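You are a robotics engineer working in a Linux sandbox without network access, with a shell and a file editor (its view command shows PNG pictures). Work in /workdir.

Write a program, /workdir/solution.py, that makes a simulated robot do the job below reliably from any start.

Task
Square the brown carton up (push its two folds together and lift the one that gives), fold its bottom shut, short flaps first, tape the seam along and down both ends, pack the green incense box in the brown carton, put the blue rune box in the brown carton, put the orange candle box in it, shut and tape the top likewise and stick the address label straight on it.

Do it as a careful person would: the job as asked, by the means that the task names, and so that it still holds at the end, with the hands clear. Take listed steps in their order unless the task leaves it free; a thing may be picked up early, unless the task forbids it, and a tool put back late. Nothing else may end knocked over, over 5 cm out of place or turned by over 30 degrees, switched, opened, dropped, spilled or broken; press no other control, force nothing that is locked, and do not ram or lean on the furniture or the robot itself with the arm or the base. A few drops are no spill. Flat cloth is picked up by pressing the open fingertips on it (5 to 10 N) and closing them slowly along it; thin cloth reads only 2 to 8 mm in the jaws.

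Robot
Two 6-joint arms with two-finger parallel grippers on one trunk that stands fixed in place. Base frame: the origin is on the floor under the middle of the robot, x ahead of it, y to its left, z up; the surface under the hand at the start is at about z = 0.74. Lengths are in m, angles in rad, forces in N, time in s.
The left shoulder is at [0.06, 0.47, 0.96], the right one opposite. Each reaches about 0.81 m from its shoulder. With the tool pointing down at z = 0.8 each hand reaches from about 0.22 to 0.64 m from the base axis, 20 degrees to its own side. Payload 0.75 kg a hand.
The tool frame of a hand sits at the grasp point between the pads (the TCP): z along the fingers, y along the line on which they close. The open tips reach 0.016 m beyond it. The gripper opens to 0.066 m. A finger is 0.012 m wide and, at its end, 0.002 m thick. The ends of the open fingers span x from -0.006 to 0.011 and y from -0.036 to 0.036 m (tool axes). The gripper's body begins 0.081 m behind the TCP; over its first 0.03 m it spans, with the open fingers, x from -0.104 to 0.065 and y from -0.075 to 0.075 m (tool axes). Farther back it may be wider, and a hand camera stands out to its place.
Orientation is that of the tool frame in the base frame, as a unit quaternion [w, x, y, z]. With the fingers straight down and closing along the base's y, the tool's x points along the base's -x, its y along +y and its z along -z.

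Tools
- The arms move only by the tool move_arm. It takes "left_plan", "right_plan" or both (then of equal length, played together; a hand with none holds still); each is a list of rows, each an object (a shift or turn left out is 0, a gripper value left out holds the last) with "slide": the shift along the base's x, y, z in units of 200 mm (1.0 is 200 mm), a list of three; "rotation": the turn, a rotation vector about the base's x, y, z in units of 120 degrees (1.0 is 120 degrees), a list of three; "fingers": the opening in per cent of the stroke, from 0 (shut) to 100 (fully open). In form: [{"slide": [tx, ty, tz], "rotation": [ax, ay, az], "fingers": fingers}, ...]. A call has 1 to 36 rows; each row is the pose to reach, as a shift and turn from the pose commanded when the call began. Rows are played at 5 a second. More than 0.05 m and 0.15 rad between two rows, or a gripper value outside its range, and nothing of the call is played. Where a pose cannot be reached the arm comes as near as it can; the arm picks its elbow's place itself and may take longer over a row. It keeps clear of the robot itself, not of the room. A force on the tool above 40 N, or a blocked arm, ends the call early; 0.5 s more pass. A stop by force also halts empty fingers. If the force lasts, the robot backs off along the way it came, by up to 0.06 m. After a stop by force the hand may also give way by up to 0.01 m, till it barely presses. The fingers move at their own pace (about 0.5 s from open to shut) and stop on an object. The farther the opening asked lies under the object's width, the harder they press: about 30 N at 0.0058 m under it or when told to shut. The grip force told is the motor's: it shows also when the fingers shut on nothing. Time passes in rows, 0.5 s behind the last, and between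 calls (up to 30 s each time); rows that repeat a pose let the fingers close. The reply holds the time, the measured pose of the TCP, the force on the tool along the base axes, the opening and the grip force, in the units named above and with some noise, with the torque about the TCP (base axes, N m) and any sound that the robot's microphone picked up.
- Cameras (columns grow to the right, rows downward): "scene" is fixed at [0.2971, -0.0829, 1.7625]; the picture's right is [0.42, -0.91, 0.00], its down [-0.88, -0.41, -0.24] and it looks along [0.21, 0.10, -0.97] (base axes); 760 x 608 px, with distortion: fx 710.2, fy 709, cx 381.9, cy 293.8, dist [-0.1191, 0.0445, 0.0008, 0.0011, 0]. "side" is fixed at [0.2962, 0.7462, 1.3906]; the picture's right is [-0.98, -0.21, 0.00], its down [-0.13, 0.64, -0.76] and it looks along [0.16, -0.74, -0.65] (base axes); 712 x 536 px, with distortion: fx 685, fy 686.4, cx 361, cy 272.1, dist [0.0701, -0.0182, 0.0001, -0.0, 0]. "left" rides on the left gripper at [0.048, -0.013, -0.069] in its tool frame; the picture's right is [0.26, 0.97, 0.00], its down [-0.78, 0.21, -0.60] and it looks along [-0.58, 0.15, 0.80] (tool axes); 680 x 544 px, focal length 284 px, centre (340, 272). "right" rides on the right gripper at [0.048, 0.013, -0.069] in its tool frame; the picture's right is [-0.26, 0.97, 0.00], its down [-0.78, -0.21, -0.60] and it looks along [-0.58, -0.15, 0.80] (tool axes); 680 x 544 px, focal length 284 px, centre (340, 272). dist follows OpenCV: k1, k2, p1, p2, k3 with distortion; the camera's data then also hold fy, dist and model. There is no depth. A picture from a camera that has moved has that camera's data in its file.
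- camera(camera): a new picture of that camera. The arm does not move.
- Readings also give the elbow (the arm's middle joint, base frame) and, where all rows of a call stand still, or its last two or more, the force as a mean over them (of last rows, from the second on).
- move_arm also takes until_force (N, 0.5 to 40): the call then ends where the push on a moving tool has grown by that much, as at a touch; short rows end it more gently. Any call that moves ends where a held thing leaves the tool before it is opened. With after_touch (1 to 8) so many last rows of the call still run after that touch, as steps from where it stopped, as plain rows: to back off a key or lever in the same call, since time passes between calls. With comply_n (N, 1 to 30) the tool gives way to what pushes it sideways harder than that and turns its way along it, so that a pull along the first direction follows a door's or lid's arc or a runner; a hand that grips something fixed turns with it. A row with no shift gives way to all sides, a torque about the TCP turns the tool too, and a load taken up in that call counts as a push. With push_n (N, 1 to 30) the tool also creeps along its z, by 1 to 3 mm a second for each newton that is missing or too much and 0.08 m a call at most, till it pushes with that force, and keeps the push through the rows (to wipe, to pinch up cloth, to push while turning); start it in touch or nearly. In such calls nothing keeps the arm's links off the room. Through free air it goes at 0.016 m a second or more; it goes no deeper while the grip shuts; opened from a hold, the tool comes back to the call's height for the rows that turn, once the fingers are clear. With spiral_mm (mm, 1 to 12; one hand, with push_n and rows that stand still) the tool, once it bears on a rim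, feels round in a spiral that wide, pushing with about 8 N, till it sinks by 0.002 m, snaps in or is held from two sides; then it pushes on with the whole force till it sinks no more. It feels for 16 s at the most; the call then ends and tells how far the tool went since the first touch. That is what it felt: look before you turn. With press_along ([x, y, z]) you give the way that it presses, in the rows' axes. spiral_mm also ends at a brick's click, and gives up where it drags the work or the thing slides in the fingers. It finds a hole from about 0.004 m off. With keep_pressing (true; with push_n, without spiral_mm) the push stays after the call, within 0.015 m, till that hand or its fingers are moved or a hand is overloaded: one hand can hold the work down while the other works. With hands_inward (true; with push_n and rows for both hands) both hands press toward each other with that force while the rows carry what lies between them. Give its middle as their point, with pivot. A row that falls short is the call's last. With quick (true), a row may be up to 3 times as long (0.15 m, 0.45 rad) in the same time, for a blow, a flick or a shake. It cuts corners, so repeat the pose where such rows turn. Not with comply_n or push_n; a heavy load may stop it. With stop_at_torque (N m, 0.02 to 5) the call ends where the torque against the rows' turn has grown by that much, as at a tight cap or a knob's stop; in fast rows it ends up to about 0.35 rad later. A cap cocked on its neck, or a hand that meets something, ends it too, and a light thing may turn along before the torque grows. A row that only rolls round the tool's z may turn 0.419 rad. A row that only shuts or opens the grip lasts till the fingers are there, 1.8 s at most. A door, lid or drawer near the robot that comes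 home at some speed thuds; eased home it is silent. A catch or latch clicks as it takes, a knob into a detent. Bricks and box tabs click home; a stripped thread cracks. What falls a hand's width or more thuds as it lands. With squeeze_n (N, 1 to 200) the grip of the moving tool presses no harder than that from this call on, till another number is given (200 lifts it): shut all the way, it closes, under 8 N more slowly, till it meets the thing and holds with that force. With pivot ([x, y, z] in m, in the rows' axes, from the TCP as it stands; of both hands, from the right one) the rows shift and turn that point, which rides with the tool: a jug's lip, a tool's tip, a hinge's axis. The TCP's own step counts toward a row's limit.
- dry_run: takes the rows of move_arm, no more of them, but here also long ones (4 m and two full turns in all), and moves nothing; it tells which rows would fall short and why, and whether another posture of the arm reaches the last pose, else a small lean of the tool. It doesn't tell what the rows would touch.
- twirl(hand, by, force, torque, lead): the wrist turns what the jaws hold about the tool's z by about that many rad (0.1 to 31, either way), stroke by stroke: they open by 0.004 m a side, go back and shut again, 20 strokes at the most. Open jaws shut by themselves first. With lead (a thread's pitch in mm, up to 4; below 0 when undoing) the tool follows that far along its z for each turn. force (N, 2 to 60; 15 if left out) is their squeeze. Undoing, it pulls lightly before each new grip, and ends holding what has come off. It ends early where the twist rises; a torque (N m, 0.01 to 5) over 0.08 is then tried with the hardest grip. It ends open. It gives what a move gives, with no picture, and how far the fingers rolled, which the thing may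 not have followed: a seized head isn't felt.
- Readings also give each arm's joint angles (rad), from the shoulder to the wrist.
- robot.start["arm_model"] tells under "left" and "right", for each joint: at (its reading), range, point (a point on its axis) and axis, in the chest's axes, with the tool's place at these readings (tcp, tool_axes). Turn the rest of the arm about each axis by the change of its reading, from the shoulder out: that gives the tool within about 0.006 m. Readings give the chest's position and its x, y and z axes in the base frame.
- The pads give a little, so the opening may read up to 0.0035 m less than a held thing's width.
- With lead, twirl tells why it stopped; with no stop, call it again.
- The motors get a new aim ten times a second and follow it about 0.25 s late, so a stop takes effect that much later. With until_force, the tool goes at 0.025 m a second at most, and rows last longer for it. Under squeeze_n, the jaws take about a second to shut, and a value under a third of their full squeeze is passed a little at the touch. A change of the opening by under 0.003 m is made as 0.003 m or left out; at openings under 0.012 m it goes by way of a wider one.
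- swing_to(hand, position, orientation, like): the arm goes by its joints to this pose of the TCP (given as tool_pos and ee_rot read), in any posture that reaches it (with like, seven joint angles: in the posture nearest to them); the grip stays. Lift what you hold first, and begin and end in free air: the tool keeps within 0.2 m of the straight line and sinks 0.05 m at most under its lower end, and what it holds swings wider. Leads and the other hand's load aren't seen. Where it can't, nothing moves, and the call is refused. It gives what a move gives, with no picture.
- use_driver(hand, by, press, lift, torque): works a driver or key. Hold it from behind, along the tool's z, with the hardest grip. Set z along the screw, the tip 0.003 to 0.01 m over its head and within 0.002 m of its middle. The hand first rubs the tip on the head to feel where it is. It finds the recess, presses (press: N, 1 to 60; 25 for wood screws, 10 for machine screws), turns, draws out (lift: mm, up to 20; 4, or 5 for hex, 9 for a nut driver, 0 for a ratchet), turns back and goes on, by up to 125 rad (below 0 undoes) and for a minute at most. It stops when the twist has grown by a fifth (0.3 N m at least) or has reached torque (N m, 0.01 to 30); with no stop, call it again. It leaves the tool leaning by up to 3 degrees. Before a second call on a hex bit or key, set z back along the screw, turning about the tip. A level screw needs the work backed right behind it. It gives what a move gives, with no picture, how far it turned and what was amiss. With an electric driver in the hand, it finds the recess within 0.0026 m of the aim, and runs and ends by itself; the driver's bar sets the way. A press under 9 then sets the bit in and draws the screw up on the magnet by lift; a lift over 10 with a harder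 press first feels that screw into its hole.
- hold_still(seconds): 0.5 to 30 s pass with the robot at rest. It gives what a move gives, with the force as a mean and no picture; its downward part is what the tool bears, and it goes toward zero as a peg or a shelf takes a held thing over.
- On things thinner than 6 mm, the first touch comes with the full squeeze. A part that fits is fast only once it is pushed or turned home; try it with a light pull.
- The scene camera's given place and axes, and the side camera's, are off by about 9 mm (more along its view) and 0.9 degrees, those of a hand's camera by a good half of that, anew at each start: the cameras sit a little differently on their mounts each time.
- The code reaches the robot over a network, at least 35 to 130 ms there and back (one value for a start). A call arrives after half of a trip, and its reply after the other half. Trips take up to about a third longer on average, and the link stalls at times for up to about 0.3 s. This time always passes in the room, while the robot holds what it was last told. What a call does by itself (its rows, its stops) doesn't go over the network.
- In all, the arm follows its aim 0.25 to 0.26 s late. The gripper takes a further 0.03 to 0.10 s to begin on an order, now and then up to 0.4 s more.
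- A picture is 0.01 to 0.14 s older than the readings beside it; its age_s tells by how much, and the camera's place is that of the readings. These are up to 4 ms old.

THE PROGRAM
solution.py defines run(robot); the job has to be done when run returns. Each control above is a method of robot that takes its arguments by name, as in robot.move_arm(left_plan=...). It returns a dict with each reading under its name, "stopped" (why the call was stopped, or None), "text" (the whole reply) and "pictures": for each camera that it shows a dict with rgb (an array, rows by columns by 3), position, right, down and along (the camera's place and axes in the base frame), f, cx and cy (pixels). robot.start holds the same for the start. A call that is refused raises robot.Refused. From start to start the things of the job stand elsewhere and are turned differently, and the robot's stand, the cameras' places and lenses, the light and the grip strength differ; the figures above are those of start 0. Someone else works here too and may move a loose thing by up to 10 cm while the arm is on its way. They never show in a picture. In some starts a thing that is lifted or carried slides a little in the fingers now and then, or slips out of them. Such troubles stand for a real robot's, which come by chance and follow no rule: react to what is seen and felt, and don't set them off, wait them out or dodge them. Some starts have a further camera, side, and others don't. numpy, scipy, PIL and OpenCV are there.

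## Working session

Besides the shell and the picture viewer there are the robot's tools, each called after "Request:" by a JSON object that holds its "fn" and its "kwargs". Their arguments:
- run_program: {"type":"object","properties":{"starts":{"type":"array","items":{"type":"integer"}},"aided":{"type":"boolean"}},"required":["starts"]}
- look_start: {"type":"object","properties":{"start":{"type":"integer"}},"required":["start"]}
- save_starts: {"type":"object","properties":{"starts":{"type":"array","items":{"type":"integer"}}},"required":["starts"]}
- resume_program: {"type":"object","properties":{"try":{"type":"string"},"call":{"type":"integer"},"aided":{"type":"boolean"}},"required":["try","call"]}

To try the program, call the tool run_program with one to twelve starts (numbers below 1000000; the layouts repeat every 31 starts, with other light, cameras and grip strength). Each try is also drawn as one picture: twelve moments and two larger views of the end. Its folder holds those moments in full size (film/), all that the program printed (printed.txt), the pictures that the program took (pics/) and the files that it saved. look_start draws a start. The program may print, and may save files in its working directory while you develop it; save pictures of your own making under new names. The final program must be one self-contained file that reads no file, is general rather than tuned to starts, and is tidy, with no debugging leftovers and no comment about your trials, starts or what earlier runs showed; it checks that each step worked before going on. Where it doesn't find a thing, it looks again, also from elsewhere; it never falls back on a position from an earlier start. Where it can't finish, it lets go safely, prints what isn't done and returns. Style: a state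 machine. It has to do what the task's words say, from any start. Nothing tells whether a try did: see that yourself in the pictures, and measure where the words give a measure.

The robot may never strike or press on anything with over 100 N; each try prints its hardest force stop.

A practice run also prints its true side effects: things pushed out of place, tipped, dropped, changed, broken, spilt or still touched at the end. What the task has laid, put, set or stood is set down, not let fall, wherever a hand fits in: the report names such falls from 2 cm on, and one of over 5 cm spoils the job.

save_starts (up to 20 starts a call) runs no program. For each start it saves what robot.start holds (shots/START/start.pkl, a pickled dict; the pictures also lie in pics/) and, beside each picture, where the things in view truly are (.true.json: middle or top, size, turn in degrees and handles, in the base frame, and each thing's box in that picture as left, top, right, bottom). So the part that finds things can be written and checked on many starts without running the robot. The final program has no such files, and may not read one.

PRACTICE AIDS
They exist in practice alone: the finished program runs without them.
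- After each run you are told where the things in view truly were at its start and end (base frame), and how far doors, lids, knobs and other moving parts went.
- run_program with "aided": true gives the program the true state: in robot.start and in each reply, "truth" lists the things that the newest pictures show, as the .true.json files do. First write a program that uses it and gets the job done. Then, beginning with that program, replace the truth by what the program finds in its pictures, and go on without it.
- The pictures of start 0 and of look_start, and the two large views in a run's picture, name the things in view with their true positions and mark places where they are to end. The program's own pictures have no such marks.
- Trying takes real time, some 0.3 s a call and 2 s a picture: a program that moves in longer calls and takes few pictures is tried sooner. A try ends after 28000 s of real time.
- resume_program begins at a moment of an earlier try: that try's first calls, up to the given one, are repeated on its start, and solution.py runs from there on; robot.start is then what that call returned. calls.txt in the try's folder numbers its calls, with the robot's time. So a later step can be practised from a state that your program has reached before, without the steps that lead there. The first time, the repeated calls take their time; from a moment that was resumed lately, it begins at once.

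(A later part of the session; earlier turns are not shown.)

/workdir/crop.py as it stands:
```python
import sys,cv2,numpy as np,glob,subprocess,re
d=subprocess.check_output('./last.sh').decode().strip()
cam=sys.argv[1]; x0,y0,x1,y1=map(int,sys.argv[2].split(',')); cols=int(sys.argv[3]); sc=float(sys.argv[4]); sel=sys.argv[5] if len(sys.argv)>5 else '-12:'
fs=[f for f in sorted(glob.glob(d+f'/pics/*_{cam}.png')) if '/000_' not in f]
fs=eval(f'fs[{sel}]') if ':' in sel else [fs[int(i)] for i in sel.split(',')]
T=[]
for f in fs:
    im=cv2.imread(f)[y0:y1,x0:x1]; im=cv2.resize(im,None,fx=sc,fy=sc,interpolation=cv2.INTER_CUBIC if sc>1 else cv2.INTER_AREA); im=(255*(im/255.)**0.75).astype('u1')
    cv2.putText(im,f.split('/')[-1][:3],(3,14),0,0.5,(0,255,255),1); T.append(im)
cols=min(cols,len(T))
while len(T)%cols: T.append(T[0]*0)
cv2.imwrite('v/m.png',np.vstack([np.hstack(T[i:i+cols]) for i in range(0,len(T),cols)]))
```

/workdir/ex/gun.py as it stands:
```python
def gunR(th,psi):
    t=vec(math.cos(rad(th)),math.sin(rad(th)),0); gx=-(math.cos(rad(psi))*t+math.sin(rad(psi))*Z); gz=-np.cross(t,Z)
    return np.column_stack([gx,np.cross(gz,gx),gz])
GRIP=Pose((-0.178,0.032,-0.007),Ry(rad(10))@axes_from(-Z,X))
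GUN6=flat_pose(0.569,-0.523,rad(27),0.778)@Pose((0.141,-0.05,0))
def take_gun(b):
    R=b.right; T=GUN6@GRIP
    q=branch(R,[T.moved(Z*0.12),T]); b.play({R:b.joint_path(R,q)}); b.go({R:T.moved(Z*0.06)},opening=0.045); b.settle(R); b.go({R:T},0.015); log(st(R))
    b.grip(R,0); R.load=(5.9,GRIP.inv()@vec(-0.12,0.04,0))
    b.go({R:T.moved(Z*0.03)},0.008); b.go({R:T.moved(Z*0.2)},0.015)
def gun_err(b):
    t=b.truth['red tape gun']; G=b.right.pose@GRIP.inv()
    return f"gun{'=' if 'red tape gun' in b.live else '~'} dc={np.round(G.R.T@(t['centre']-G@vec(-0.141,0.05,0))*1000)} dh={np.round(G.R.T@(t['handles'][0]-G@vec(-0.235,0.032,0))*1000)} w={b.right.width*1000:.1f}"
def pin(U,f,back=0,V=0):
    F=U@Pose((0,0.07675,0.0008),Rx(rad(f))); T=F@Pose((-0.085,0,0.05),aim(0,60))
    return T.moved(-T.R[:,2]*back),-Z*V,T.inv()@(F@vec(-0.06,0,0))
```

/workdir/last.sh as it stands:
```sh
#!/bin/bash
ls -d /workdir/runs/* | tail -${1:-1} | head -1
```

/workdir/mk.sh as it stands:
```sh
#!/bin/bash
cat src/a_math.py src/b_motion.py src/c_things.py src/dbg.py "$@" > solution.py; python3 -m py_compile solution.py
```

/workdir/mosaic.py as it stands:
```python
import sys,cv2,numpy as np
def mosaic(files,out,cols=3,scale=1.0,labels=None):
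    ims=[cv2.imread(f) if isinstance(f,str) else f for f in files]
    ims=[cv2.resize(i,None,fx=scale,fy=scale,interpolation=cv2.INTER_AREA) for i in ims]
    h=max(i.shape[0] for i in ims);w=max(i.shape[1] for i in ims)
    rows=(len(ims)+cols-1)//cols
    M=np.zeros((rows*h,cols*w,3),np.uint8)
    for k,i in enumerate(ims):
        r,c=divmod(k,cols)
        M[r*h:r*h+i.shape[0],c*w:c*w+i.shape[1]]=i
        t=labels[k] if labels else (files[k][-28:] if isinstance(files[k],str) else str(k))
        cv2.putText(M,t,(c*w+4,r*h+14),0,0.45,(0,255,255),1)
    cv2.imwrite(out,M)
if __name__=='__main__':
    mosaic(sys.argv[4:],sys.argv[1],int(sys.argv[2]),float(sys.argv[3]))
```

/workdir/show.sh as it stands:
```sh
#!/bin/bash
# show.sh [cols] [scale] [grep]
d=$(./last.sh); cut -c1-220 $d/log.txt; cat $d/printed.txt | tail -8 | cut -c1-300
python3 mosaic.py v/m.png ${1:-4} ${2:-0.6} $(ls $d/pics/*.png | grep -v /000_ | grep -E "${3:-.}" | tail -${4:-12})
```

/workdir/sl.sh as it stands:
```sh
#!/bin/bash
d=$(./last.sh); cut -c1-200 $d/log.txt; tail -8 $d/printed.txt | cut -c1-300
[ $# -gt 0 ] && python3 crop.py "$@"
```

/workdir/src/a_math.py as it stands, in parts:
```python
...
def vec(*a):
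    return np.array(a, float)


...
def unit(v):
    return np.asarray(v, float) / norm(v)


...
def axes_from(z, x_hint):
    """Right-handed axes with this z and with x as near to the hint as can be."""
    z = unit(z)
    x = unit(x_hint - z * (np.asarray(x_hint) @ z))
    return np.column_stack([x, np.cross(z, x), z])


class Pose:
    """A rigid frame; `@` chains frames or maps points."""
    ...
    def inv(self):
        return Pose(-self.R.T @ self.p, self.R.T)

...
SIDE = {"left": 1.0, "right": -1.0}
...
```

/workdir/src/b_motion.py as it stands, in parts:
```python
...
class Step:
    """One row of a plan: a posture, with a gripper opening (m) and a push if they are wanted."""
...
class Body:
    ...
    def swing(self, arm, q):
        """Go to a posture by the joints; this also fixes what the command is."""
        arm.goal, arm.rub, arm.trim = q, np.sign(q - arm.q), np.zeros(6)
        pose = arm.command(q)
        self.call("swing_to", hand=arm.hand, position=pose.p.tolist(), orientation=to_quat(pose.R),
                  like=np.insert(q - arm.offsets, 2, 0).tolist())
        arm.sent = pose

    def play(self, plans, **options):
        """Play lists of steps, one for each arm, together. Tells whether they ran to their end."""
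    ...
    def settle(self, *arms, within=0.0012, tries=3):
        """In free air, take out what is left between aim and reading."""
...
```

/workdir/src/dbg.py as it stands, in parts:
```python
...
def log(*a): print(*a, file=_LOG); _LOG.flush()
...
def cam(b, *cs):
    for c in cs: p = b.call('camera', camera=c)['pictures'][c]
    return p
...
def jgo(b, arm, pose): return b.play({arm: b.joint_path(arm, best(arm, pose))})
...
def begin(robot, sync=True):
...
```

Request:
{"fn": "resume_program", "kwargs": {"try": "040_start6", "call": 123, "aided": true}}

```text
start 6: the program ran to its end; ended at 209 s after 32 calls; force stops 0; side effects: order gun is still touched; picture: runs/041_start6/film.png
truly, at the start (base frame, m): brown carton middle [0.465, 0.035, 0.742], turned -90.0 degrees; green incense box middle [0.488, 0.293, 0.762], turned -78.0 degrees; brown carton inside top [0.42, 0.035, 0.818], turned -90.0 degrees; blue rune box middle [0.417, -0.432, 0.765], turned -78.0 degrees; orange candle box middle [0.508, -0.388, 0.774], turned -67.0 degrees; address label middle [0.622, 0.315, 0.824], turned -81.0 degrees; brown carton back bottom flap middle [0.376, -0.115, 0.751], turned to 0.0 degrees (shut 90.0, open 0.0); brown carton left bottom flap middle [0.38, 0.07, 0.748], turned to 0.0 degrees (shut 90.0, open 0.0); brown carton front bottom flap middle [0.376, 0.035, 0.742], turned to 0.0 degrees (shut 90.0, open 0.0); brown carton back wall middle [0.465, -0.115, 0.751], turned to 178.0 degrees (shut 90.0, open 0.0); brown carton left wall middle [0.465, 0.07, 0.748], turned to 2.0 degrees (shut 90.0, open 0.0); brown carton left top flap middle [0.55, 0.07, 0.748], turned to 0.0 degrees (shut 90.0, open 0.0); brown carton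 back top flap middle [0.554, -0.115, 0.751], turned to 0.0 degrees (shut 90.0, open 0.0); brown carton front top flap middle [0.554, 0.035, 0.742], turned to 0.0 degrees (shut 90.0, open 0.0); order board middle [0.587, 0.309, 0.744], turned -81.0 degrees
truly, at the end (base frame, m): brown carton middle [0.373, -0.178, 0.866], turned -47.0 degrees; green incense box middle [0.488, 0.293, 0.762], turned -78.0 degrees; brown carton inside top [0.429, -0.126, 0.911], turned -47.0 degrees; blue rune box middle [0.417, -0.432, 0.765], turned -78.0 degrees; orange candle box middle [0.508, -0.388, 0.774], turned -67.0 degrees; address label middle [0.622, 0.315, 0.824], turned -81.0 degrees; red tape gun middle [0.628, -0.296, 1.064], turned 51.0 degrees; brown carton right bottom flap middle [0.479, -0.18, 0.915], turned to 87.1 degrees (shut 90.0, open 0.0); brown carton right wall middle [0.505, -0.208, 0.866], turned to 89.8 degrees (shut 90.0, open 0.0); brown carton back bottom flap middle [0.464, -0.094, 0.941], turned to 50.7 degrees (shut 90.0, open 0.0); brown carton front bottom flap middle [0.391, -0.162, 0.947], turned to 39.2 degrees (shut 90.0, open 0.0); brown carton back wall middle [0.486, -0.074, 0.866], turned to 90.1 degrees (shut 90.0, open 0.0); brown carton right top flap middle [0.505, -0.208, 0.782], turned to -0.0 degrees (shut 90.0, open 0.0); brown carton left bottom flap middle [0.379, -0.072, 0.915], turned to 86.9 degrees (shut 90.0, open 0.0); order board middle [0.587, 0.309, 0.744], turned -81.0 degrees; label feeder middle [0.647, 0.319, 0.786], turned -81.0 degrees
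truly, parts that move: brown carton back bottom flap turns from 90 (shut) to 0 (open) degrees: 0 at the start, -1.4 to 90.3 on the way, 50.7 at the end; brown carton left bottom flap turns from 90 (shut) to 0 (open) degrees: 0 at the start, 0 to 96.4 on the way, 86.9 at the end; brown carton front bottom flap turns from 90 (shut) to 0 (open) degrees: 0 at the start, -1.5 to 90.3 on the way, 39.2 at the end; brown carton back wall turns from 90 (shut) to 0 (open) degrees: 178 at the start, 88.6 to 178 on the way, 90.1 at the end; brown carton left wall turns from 90 (shut) to 0 (open) degrees: 2 at the start, 2 to 91.4 on the way, 89.8 at the end; brown carton left top flap turns from 90 (shut) to 0 (open) degrees: 0 at the start, 0 to 0 on the way, 0 at the end; brown carton back top flap turns from 90 (shut) to 0 (open) degrees: 0 at the start, 0 to 5.5 on the way, 0.8 at the end; brown carton front top flap turns from 90 (shut) to 0 (open) degrees: 0 at the start, -1.8 to 3.6 on the way, 1.4 at the end
```

```bash
cd /workdir && ./show.sh 3 0.8 . 5
```

```text
#4 TC [423.  11. 866.] head 96.1 z [ 0.  0. -1.] skew 90.1 rms 0.6 bb=52 fb=48 lb=87 rb=87
right branch slack 0.03 err 0.1466 [ 22.  34.  83.  69.  88. -66.] [ 23.  68.   4.  71. 124. -38.]
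#13 TC [389. -51. 871.] head 133.6 z [ 0.01  0.04 -1.  ] skew 90.0 rms 0.5 bb=52 fb=48 lb=87 rb=87
#17 TC [ 429. -126.  866.] head 132.8 z [ 0.  0. -1.] skew 89.9 rms 0.8 bb=51 fb=39 lb=87 rb=87
right branch slack 0.40 err 0.0000 [ -8.  37.  67.  -6.  84. 146.] [ -8.  47.  73.  -6.  68. 148.]
r tip=[ 541 -562  761] err=[-3.1 -6.1  5.9] rot=[-0.5  0.2 -0.6] F=[-4. -2. 10.] w=45.6
gun= dc=[ 10.  -0. -24.] dh=[22.  1. 20.] w=21.9 r tip=[ 543 -558  956] err=[-0.4 -2.1  1. ] rot=[ 0.2 -0.  -0.6] F=[ 2.  1. -8.] w=21.9
right branch slack 0.67 err 0.0001 [  5.  16. 105. -47. -54.  44.] [ 81.  32. 109.  33. -60. -86.]
gun= dc=[ 10.  -1. -30.] dh=[24. -1. 18.] w=21.8 r tip=[ 614 -292 1112] err=[-0.1 -0.7  0.7] rot=[-0.  -0.5 -0.1] F=[11.  1. -6.] w=21.8
```

View /workdir/v/m.png

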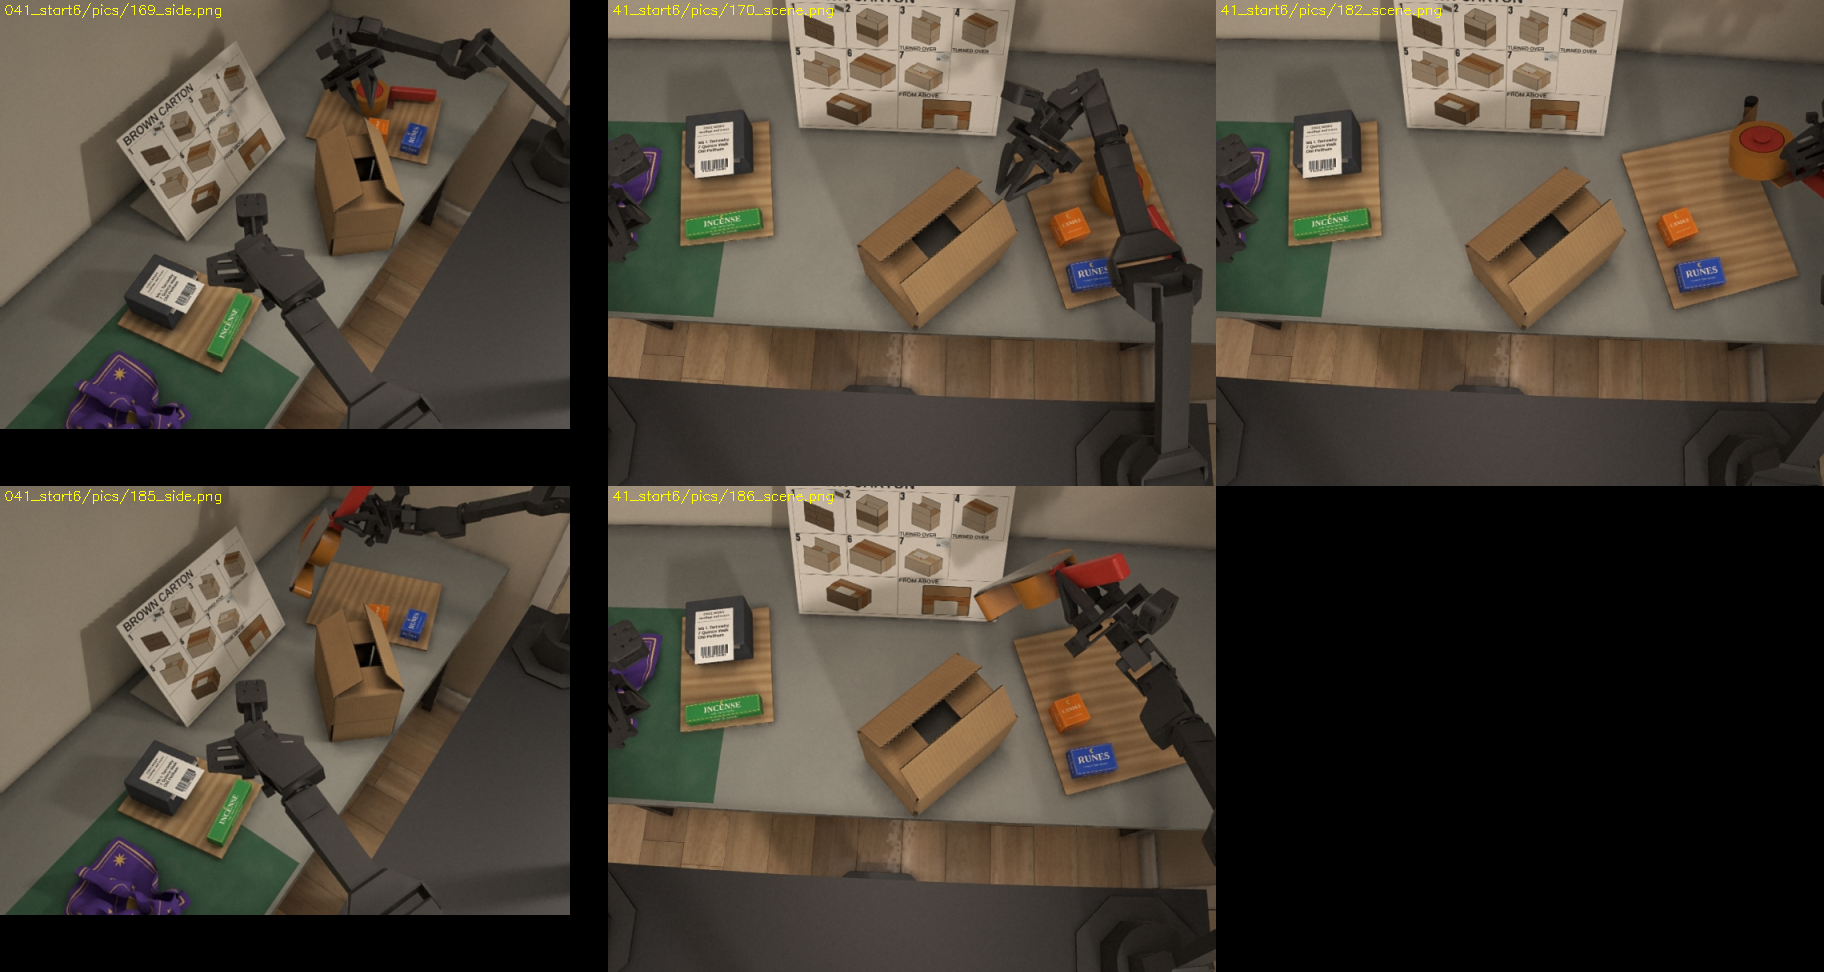

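```bash
cd /workdir && cat >> src/dbg.py <<'E'
def camT(hand):
    s=SIDE[hand]; M=np.column_stack([[0.26*s,0.97,0],[-0.78,0.21*s,-0.60],[-0.58,0.15*s,0.80]]); u,_,vt=np.linalg.svd(M)
    return Pose((0.048,-0.013*s,-0.069),u@vt)
def look_at(b,a,eye,target,down):
    z=unit(np.asarray(target)-eye); R=axes_from(z,np.cross(down,z)); jgo(b,a,Pose(eye,R)@camT(a.hand).inv()); b.settle(a); return cam(b,a.hand)
E
cat > ex/e24.py <<'E'
def run(robot):
    b=begin(robot,False); L,R=b.left,b.right; R.load=(5.9,GRIP.inv()@vec(-0.12,0.04,0))
    b.swing(L,L.q+vec(0,-0.03,0,0,0,0)); b.swing(R,R.q+vec(0,-0.03,0,0,0,0))
    b.play({L:[Step(L.goal,0.066)]})
    c=vec(0.45,-0.03,1.12)
    for th,psi in((140,90),(180,90),(180,10)):
        T=Pose(c+vec(0,-0.03,0.06 if psi>45 else -0.03),gunR(th,psi)@GRIP.R)
        jgo(b,R,T); b.settle(R)
        look_at(b,L,vec(0.36,0.2,1.08) if th==140 else vec(0.45,0.2,1.1),c,-Z); log(gun_err(b))
E
./mk.sh ex/sq.py ex/fl.py ex/gun.py ex/e24.py; tail -1 runs/041_start6/calls.txt
```

```text
155 209.4 s camera
```

Request:
{"fn": "resume_program", "kwargs": {"try": "041_start6", "call": 155, "aided": true}}

```text
start 6: the program ran to its end; ended at 235 s after 21 calls; force stops 0; side effects: order gun is still touched; picture: runs/042_start6/film.png
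truly, at the start (base frame, m): brown carton middle [0.465, 0.035, 0.742], turned -90.0 degrees; green incense box middle [0.488, 0.293, 0.762], turned -78.0 degrees; brown carton inside top [0.42, 0.035, 0.818], turned -90.0 degrees; blue rune box middle [0.417, -0.432, 0.765], turned -78.0 degrees; orange candle box middle [0.508, -0.388, 0.774], turned -67.0 degrees; address label middle [0.622, 0.315, 0.824], turned -81.0 degrees; brown carton back bottom flap middle [0.376, -0.115, 0.751], turned to 0.0 degrees (shut 90.0, open 0.0); brown carton left bottom flap middle [0.38, 0.07, 0.748], turned to 0.0 degrees (shut 90.0, open 0.0); brown carton front bottom flap middle [0.376, 0.035, 0.742], turned to 0.0 degrees (shut 90.0, open 0.0); brown carton back wall middle [0.465, -0.115, 0.751], turned to 178.0 degrees (shut 90.0, open 0.0); brown carton left wall middle [0.465, 0.07, 0.748], turned to 2.0 degrees (shut 90.0, open 0.0); brown carton left top flap middle [0.55, 0.07, 0.748], turned to 0.0 degrees (shut 90.0, open 0.0); brown carton back top flap middle [0.554, -0.115, 0.751], turned to 0.0 degrees (shut 90.0, open 0.0); brown carton front top flap middle [0.554, 0.035, 0.742], turned to 0.0 degrees (shut 90.0, open 0.0); order board middle [0.587, 0.309, 0.744], turned -81.0 degrees
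truly, at the end (base frame, m): brown carton middle [0.373, -0.178, 0.866], turned -47.0 degrees; green incense box middle [0.488, 0.293, 0.762], turned -78.0 degrees; blue rune box middle [0.417, -0.432, 0.765], turned -78.0 degrees; orange candle box middle [0.508, -0.388, 0.774], turned -67.0 degrees; address label middle [0.622, 0.315, 0.824], turned -81.0 degrees; red tape gun middle [0.497, -0.037, 1.1], turned 34.0 degrees; brown carton back bottom flap middle [0.464, -0.094, 0.941], turned to 50.7 degrees (shut 90.0, open 0.0); brown carton front bottom flap middle [0.391, -0.162, 0.947], turned to 39.2 degrees (shut 90.0, open 0.0); brown carton left bottom flap middle [0.379, -0.072, 0.915], turned to 86.9 degrees (shut 90.0, open 0.0); brown carton right bottom flap middle [0.479, -0.18, 0.915], turned to 87.1 degrees (shut 90.0, open 0.0); brown carton back wall middle [0.486, -0.074, 0.866], turned to 90.1 degrees (shut 90.0, open 0.0); brown carton left wall middle [0.353, -0.044, 0.866], turned to 89.8 degrees (shut 90.0, open 0.0); brown carton back top flap middle [0.485, -0.074, 0.778], turned to 0.8 degrees (shut 90.0, open 0.0); brown carton left top flap middle [0.353, -0.044, 0.782], turned to 0.0 degrees (shut 90.0, open 0.0); brown carton front top flap middle [0.374, -0.177, 0.778], turned to 1.4 degrees (shut 90.0, open 0.0); brown carton right top flap middle [0.505, -0.208, 0.782], turned to -0.0 degrees (shut 90.0, open 0.0)
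truly, parts that move: brown carton back bottom flap turns from 90 (shut) to 0 (open) degrees: 0 at the start, 0 to 52.1 on the way, 50.7 at the end; brown carton left bottom flap turns from 90 (shut) to 0 (open) degrees: 0 at the start, 0 to 87.3 on the way, 86.9 at the end; brown carton front bottom flap turns from 90 (shut) to 0 (open) degrees: 0 at the start, 0 to 49.3 on the way, 39.2 at the end; brown carton back wall turns from 90 (shut) to 0 (open) degrees: 178 at the start, 89.9 to 178 on the way, 90.1 at the end; brown carton left wall turns from 90 (shut) to 0 (open) degrees: 2 at the start, 2 to 90.1 on the way, 89.8 at the end; brown carton left top flap turns from 90 (shut) to 0 (open) degrees: 0 at the start, 0 to 0 on the way, 0 at the end; brown carton back top flap turns from 90 (shut) to 0 (open) degrees: 0 at the start, 0 to 1.6 on the way, 0.8 at the end; brown carton front top flap turns from 90 (shut) to 0 (open) degrees: 0 at the start, 0 to 1.4 on the way, 1.4 at the end
```

```bash
cd /workdir && ./sl.sh left 90,40,590,500 3 1.3 -3:
```

```text
gun= dc=[  7.   0. -31.] dh=[24.  2. 21.] w=21.8
gun= dc=[  7.   0. -30.] dh=[23.  1. 21.] w=21.8
gun= dc=[  8.  -0. -30.] dh=[24.  0. 22.] w=21.8
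```

View /workdir/v/m.png

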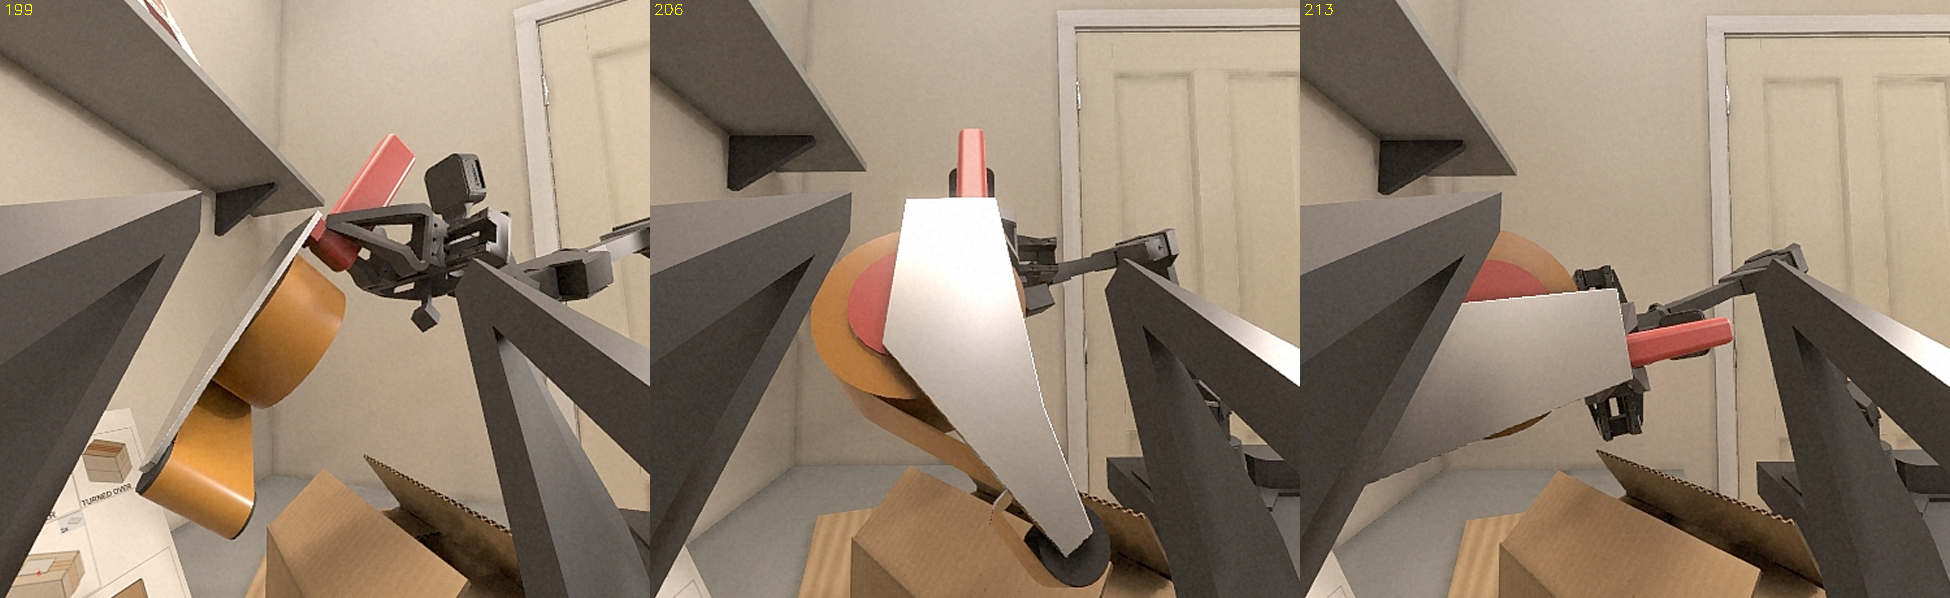

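```bash
cd /workdir; ls; ls src ex runs | head -120; wc -l src/*.py ex/*.py
```

```text
__pycache__
an1.py
an10.py
an2.py
an3.py
an4.py
an5.py
an6.py
an7.py
an8.py
an9.py
crop.py
ex
last.sh
lib.py
mk.sh
mosaic.py
pics
runs
shots
show.sh
sl.sh
solution.py
src
start0
v
ex:
e10.py
e11.py
e12.py
e13.py
e14.py
e15.py
e16.py
e17.py
e18.py
e19.py
e2.py
e20.py
e21.py
e22.py
e23.py
e24.py
e3.py
e4.py
e5.py
e6.py
e7.py
e8.py
e9.py
fl.py
fl2.py
fl3.py
fold.py
gun.py
sq.py

runs:
003_start6
004_start16
005_start6
006_start13
006_start6
007_start37
007_start6
008_start0
008_start16
008_start20
009_start6
010_start6
011_start6
012_start6
013_start6
014_start6
015_start6
016_start6
017_start6
018_start6
019_start6
020_start6
021_start6
022_start6
023_start6
024_start6
025_start6
026_start6
027_start6
028_start6
029_start6
030_start6
031_start6
032_start6
033_start6
034_start6
035_start6
036_start6
037_start6
038_start6
039_start6
040_start6
041_start6
042_start6

src:
a_math.py
b_motion.py
base0.py
bot0.py
c_things.py
cam0.py
dbg.py
kin.py
  205 src/a_math.py
  194 src/b_motion.py
   32 src/base0.py
   79 src/bot0.py
   49 src/c_things.py
   24 src/cam0.py
   83 src/dbg.py
   50 src/kin.py
    8 ex/e10.py
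   19 ex/e11.py
   28 ex/e12.py
    9 ex/e13.py
   32 ex/e14.py
    7 ex/e15.py
    5 ex/e16.py
   22 ex/e17.py
   12 ex/e18.py
    5 ex/e19.py
   21 ex/e2.py
    5 ex/e20.py
    5 ex/e21.py
    5 ex/e22.py
   14 ex/e23.py
    9 ex/e24.py
   23 ex/e3.py
   20 ex/e4.py
   12 ex/e5.py
   20 ex/e6.py
   14 ex/e7.py
   18 ex/e8.py
   15 ex/e9.py
   20 ex/fl.py
   32 ex/fl2.py
   35 ex/fl3.py
   33 ex/fold.py
   16 ex/gun.py
  104 ex/sq.py
 1284 total
```

```bash
cd /workdir; cat src/a_math.py src/b_motion.py
```

```text
import math

import cv2
import numpy as np
from scipy import ndimage
from scipy.optimize import least_squares
from scipy.spatial.transform import Rotation

X, Y, Z = np.eye(3)
rad, deg = math.radians, math.degrees


# ------------------------------------------------------------------ geometry

def vec(*a):
    return np.array(a, float)


def norm(v):
    return float(np.linalg.norm(v))


def unit(v):
    return np.asarray(v, float) / norm(v)


def wrap(a):
    return (a + math.pi) % (2 * math.pi) - math.pi


def rv(v):
    """Rotation matrix of a rotation vector."""
    return cv2.Rodrigues(np.asarray(v, float))[0]


def lg(R):
    """Rotation vector of a rotation matrix."""
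    w = vec(R[2, 1] - R[1, 2], R[0, 2] - R[2, 0], R[1, 0] - R[0, 1]) / 2
    s, c = norm(w), (R[0, 0] + R[1, 1] + R[2, 2] - 1) / 2
    if c < -0.9:
        return Rotation.from_matrix(R).as_rotvec()
    return w if s < 1e-9 else w * (math.atan2(s, c) / s)


def Rx(a):
    c, s = math.cos(a), math.sin(a)
    return np.array([[1, 0, 0], [0, c, -s], [0, s, c]])


def Ry(a):
    c, s = math.cos(a), math.sin(a)
    return np.array([[c, 0, s], [0, 1, 0], [-s, 0, c]])


def Rz(a):
    c, s = math.cos(a), math.sin(a)
    return np.array([[c, -s, 0], [s, c, 0], [0, 0, 1]])


def from_quat(q):
    return Rotation.from_quat([q[1], q[2], q[3], q[0]]).as_matrix()


def to_quat(R):
    return [float(v) for v in np.roll(Rotation.from_matrix(R).as_quat(), 1)]


def axes_from(z, x_hint):
    """Right-handed axes with this z and with x as near to the hint as can be."""
    z = unit(z)
    x = unit(x_hint - z * (np.asarray(x_hint) @ z))
    return np.column_stack([x, np.cross(z, x), z])


class Pose:
    """A rigid frame; `@` chains frames or maps points."""

    def __init__(self, p=(0, 0, 0), R=None):
        self.p = np.array(p, float)
        self.R = np.eye(3) if R is None else R

    def __matmul__(self, other):
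        if isinstance(other, Pose):
            return Pose(self.p + self.R @ other.p, self.R @ other.R)
        return np.asarray(other, float) @ self.R.T + self.p

    def inv(self):
        return Pose(-self.R.T @ self.p, self.R.T)

    def moved(self, shift):
        return Pose(self.p + shift, self.R)

    def toward(self, other, t):
        return Pose(self.p + (other.p - self.p) * t, rv(lg(other.R @ self.R.T) * t) @ self.R)

    def gap(self, other):
        return norm(other.p - self.p), norm(lg(other.R @ self.R.T))

    @property
    def yaw(self):
        return math.atan2(self.R[1, 0], self.R[0, 0])


def flat_pose(x, y, yaw, z=0.0):
    return Pose((x, y, z), Rz(yaw))


DOWN = axes_from(-Z, -X)


def aim(heading, lean, roll=0.0):
    """Tool axes (angles in degrees): fingers down, leant so that they point towards the heading."""
    return Rz(rad(heading)) @ Ry(-rad(lean)) @ DOWN @ Rz(rad(roll))


# ------------------------------------------------------------------ arm model

HANDS = ("left", "right")
SIDE = {"left": 1.0, "right": -1.0}
UPPER_ARM, FOREARM, HAND_LENGTH, ELBOW_BEND = 0.30594, 0.3, 0.1997, 0.1974
LIMITS = np.array([[-3.054, 3.054], [-1.815, 1.2217], [0.035, 3.107],
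                   [-3.054, 3.054], [-1.8326, 2.199], [-3.054, 3.054]])
STIFFNESS = vec(78, 340, 320, 48, 110, 25)
TIP = vec(0.0025, 0, 0.016)


def shoulder(hand):
    return vec(0.06, 0.47 * SIDE[hand], 0.96)


def chain(hand, q):
    """Tool pose, joint axes and a point on each axis."""
    m, s = -SIDE[hand], shoulder(hand)
    R = Rz(m * q[0]) @ Ry(q[1] + ELBOW_BEND)
    elbow, pitch = s + R[:, 2] * UPPER_ARM, R[:, 1]
    R = R @ Ry(q[2] - ELBOW_BEND)
    wrist, fore = elbow + R[:, 2] * FOREARM, R[:, 2]
    R = R @ Rz(m * q[3])
    nod = R[:, 1]
    R = R @ Ry(q[4]) @ Rz(m * q[5])
    return (Pose(wrist + R[:, 2] * HAND_LENGTH, R), np.array([m * Z, pitch, pitch, m * fore, nod, m * R[:, 2]]),
            np.array([s, s, elbow, wrist, wrist, wrist]))


def fk(hand, q):
    return chain(hand, q)[0]


def jacobian(hand, q):
    tool, axes, points = chain(hand, q)
    return tool, np.vstack([np.cross(axes, tool.p - points).T, axes.T])


def ik(hand, pose):
    """Both wrist postures that give this pose; none where it is too far."""
    m = -SIDE[hand]
    w = pose.p - pose.R[:, 2] * HAND_LENGTH - shoulder(hand)
    c = (w @ w - UPPER_ARM ** 2 - FOREARM ** 2) / (2 * UPPER_ARM * FOREARM)
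    if abs(c) > 1:
        return []
    waist, elbow = math.atan2(w[1], w[0]), math.acos(c)
    lift = math.atan2(math.hypot(w[0], w[1]), w[2]) - math.atan2(FOREARM * math.sin(elbow), UPPER_ARM + FOREARM * c)
    M = (Rz(waist) @ Ry(lift + elbow)).T @ pose.R
    nod = math.acos(max(-1.0, min(1.0, M[2, 2])))
    return [vec(m * waist, lift - ELBOW_BEND, elbow + ELBOW_BEND, m * math.atan2(s * M[1, 2], s * M[0, 2]), s * nod,
                m * math.atan2(s * M[2, 1], -s * M[2, 0])) for s in (1, -1)]


def slack(q):
    """How far the nearest joint is from its end."""
    return float(np.min(np.minimum(q - LIMITS[:, 0], LIMITS[:, 1] - q)))


def follow(hand, q, pose):
    """The posture near q that gives the pose; damped, so that it stays calm where the wrist is straight."""
    weight = vec(1, 1, 1, 0.2, 0.2, 0.2)
    for _ in range(8):
        tool, J = jacobian(hand, q)
        error = np.r_[pose.p - tool.p, lg(pose.R @ tool.R.T)] * weight
        if norm(error) < 5e-5:
            break
        J = J * weight[:, None]
        q = np.clip(q + np.linalg.solve(J.T @ J + 0.02 ** 2 * np.eye(6), J.T @ error),
                    LIMITS[:, 0] + 0.03, LIMITS[:, 1] - 0.03)
    return q


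def gravity_torque(hand, q):
    tool, axes, points = chain(hand, q)
    s, elbow, wrist = points[0], points[2], points[3]
    links = [(0.8, s + (elbow - s) * 0.7), (0.32, elbow + (wrist - elbow) * 0.35), (0.41, elbow + (wrist - elbow) * 0.8),
             (0.1, wrist + tool.R[:, 2] * 0.04), (0.55, wrist + tool.R[:, 2] * 0.1 - tool.R[:, 0] * 0.01)]
    torque, mass, moment = np.zeros(6), 0.0, np.zeros(3)
    for j in range(5, 0, -1):
        mass, moment = mass + links[j - 1][0], moment + links[j - 1][0] * links[j - 1][1]
        arm = moment - mass * points[j]
        torque[j] = 9.81 * (arm[0] * axes[j][1] - arm[1] * axes[j][0])
    return torque


def sag_and_friction(hand, q):
    """How far a joint's command has to lead its reading: against gravity, and against friction."""
    g = gravity_torque(hand, q)
    sag = vec(0, -1.85, 0.9, 0, -1.0, 0) - vec(0, 2.85, 2.9, 16, 7, 0) * g
    return sag * 1e-3, vec(4.9, 4.0 + 1.2 * abs(g[1]), 8.5, 4.3, 3.2, 7.5) * 1e-3


# ------------------------------------------------------------------ motion

class Trouble(Exception):
    """A step did not turn out as it should."""


class Arm:
    """One soft arm: where it is, where it is meant to be, and the command that takes it there."""

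    def __init__(self, hand):
        self.hand, self.side = hand, SIDE[hand]
        self.offsets = np.zeros(6)      # true joint angles less their readings
        self.mount = Pose()             # true place of the hand's camera in its told frame
        self.read = self.goal = self.sent = None
        self.rub = np.zeros(6)          # the side on which each joint's friction bears
        self.trim = np.zeros(6)         # what feedback has added to the command
        self.load = None                # (weight in N, its place in the tool frame)
        self.width = self.squeeze = 0.0
        self.force = np.zeros(3)

    def take(self, reply):
        q = np.delete(np.array(reply[self.hand + "_joint angles"], float), 2)
        tool, J = jacobian(self.hand, q)
        self.read = q + np.linalg.pinv(J[:3], 0.05) @ (np.array(reply[self.hand + "_tool_pos"]) - tool.p)
        self.width, self.squeeze = reply[self.hand + "_gripper_width"], reply[self.hand + "_finger_force"]
        self.force = np.array(reply[self.hand + "_wrist_force"], float)

    def restart(self, reply):
        """The robot has put its command where the arm stands."""
        self.sent = Pose(reply[self.hand + "_tool_pos"], from_quat(reply[self.hand + "_ee_rot"]))
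        self.goal, self.rub, self.trim = self.q, np.zeros(6), np.zeros(6)

    @property
    def q(self):
        return self.read + self.offsets

    @property
    def pose(self):
        return fk(self.hand, self.q)

    @property
    def aim(self):
        return fk(self.hand, self.goal)

    @property
    def tip(self):
        return self.pose @ TIP

    def command(self, q, push=None):
        """The pose to ask for so that the arm goes to posture q, bearing its load and pushing with (force, point)."""
        self.rub = np.clip(self.rub + (q - self.goal) / 0.002, -1, 1)
        self.goal = q
        sag, friction = sag_and_friction(self.hand, q)
        lead = sag + friction * self.rub + self.trim
        tool, J = jacobian(self.hand, q)
        for force, point in ([(self.load[0] * Z, self.load[1])] if self.load else []) + ([push] if push else []):
            lead = lead + J.T @ np.r_[force, np.cross(tool.R @ point, force)] / STIFFNESS
        return fk(self.hand, np.clip(q - self.offsets + lead, LIMITS[:, 0] + 0.003, LIMITS[:, 1] - 0.003))


class Step:
    """One row of a plan: a posture, with a gripper opening (m) and a push if they are wanted."""

    def __init__(self, q, opening=None, push=None):
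        self.q, self.opening, self.push = q, opening, push


def line(start, end, step):
    """Poses from start (left out) to end, at most a step (m) apart."""
    shift, turn = start.gap(end)
    n = max(1, math.ceil(shift / step), math.ceil(turn / min(0.12, step * 6)))
    return [start.toward(end, (i + 1) / n) for i in range(n)]


def at_tip(point, R):
    """The tool pose that puts the fingertips at this point."""
    return Pose(point - R @ TIP, R)


class Body:
    """Both arms and the cameras, in true (calibrated) coordinates."""

    STROKE = 0.066

    def __init__(self, robot):
        self.robot = robot
        self.arms = {hand: Arm(hand) for hand in HANDS}
        self.left, self.right = self.arms["left"], self.arms["right"]
        self.reply = robot.start
        for arm in self.arms.values():
            arm.take(self.reply)
            arm.restart(self.reply)

    def call(self, name, **arguments):
        reply = getattr(self.robot, name)(**arguments)
        if "left_tool_pos" in reply:
            self.reply = reply
            for arm in self.arms.values():
                arm.take(reply)
        return reply

    def swing(self, arm, q):
        """Go to a posture by the joints; this also fixes what the command is."""
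        arm.goal, arm.rub, arm.trim = q, np.sign(q - arm.q), np.zeros(6)
        pose = arm.command(q)
        self.call("swing_to", hand=arm.hand, position=pose.p.tolist(), orientation=to_quat(pose.R),
                  like=np.insert(q - arm.offsets, 2, 0).tolist())
        arm.sent = pose

    def play(self, plans, **options):
        """Play lists of steps, one for each arm, together. Tells whether they ran to their end."""
        count = max(len(steps) for steps in plans.values())
        rows = {arm: [] for arm in plans}
        last = {arm: arm.sent for arm in plans}
        for i in range(count):
            steps = {arm: plan[min(i, len(plan) - 1)] for arm, plan in plans.items()}
            poses = {arm: arm.command(step.q, step.push) for arm, step in steps.items()}
            gaps = [last[arm].gap(poses[arm]) for arm in plans]
            parts = max(1, max(math.ceil(max(shift / 0.048, turn / 0.145)) for shift, turn in gaps))
            for arm in plans:
                rows[arm] += [(last[arm].toward(poses[arm], (k + 1) / parts), steps[arm].opening) for k in range(parts)]
            last = poses
        for first in range(0, len(rows[next(iter(plans))]), 36):
            arguments = dict(options)
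            for arm in plans:
                base, arguments[arm.hand + "_plan"] = arm.sent, []
                for arm.sent, opening in rows[arm][first:first + 36]:
                    row = {"slide": ((arm.sent.p - base.p) / 0.2).tolist(),
                           "rotation": (lg(arm.sent.R @ base.R.T) / rad(120)).tolist()}
                    if opening is not None:
                        row["fingers"] = float(np.clip(opening / self.STROKE * 100, 0, 100))
                    arguments[arm.hand + "_plan"].append(row)
            reply = self.call("move_arm", **arguments)
            if reply["stopped"]:
                for arm in plans:
                    arm.restart(reply)
                return False
        return True

    @staticmethod
    def steps(arm, poses, opening=None, push=None):
        q, plan = arm.goal, []
        for pose in poses:
            q = follow(arm.hand, q, pose)
            plan.append(Step(q, opening, push))
        return plan

    def trace(self, paths, opening=None, **options):
        """Follow lists of poses, one list for each arm."""
        return self.play({arm: self.steps(arm, poses, opening) for arm, poses in paths.items()}, **options)

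    def go(self, targets, step=0.03, opening=None, **options):
        """Straight moves, one for each arm; a target may also be a list of corners."""
        targets = {arm: t if isinstance(t, list) else [t] for arm, t in targets.items()}
        paths, last = {arm: [] for arm in targets}, {arm: arm.aim for arm in targets}
        for i in range(max(len(t) for t in targets.values())):
            ends = {arm: t[min(i, len(t) - 1)] for arm, t in targets.items()}
            n = max(len(line(last[arm], ends[arm], step)) for arm in targets)
            for arm in targets:
                paths[arm] += [last[arm].toward(ends[arm], (k + 1) / n) for k in range(n)]
            last = ends
        return self.trace(paths, opening, **options)

    def settle(self, *arms, within=0.0012, tries=3):
        """In free air, take out what is left between aim and reading."""
        for _ in range(tries):
            off = [arm for arm in arms if norm(arm.tip - arm.aim @ TIP) > within or arm.pose.gap(arm.aim)[1] > 0.012]
            if not off:
                break
            for arm in off:
                error = arm.goal - arm.q
                matters = np.abs(error) > vec(1, 1, 1.5, 2.5, 2.5, 5) * 1e-3
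                turning = matters & (np.sign(error) != np.sign(arm.rub))
                arm.rub = np.where(matters, np.sign(error), arm.rub)
                arm.trim = np.clip(arm.trim + np.where(turning, 0.3, 0.9) * error * matters, -0.06, 0.06)
            self.play({arm: [Step(arm.goal)] for arm in off})

    def grip(self, arm, opening, **options):
        return self.play({arm: [Step(arm.goal, opening)] * 2}, **options)

    def wait(self, seconds=0.5):
        self.call("hold_still", seconds=seconds)

    def joint_path(self, arm, q):
        """Steps that turn all joints evenly to posture q."""
        start, n = arm.goal, 1
        while True:
            poses = [fk(arm.hand, start + (q - start) * i / n) for i in range(n + 1)]
            worst = max(max(shift / 0.04, turn / 0.13) for shift, turn in (a.gap(b) for a, b in zip(poses, poses[1:])))
            if worst <= 1 and np.abs(q - start).max() / n < 0.2:
                return [Step(start + (q - start) * (i + 1) / n) for i in range(n)]
            n = max(n + 1, math.ceil(n * worst))
```

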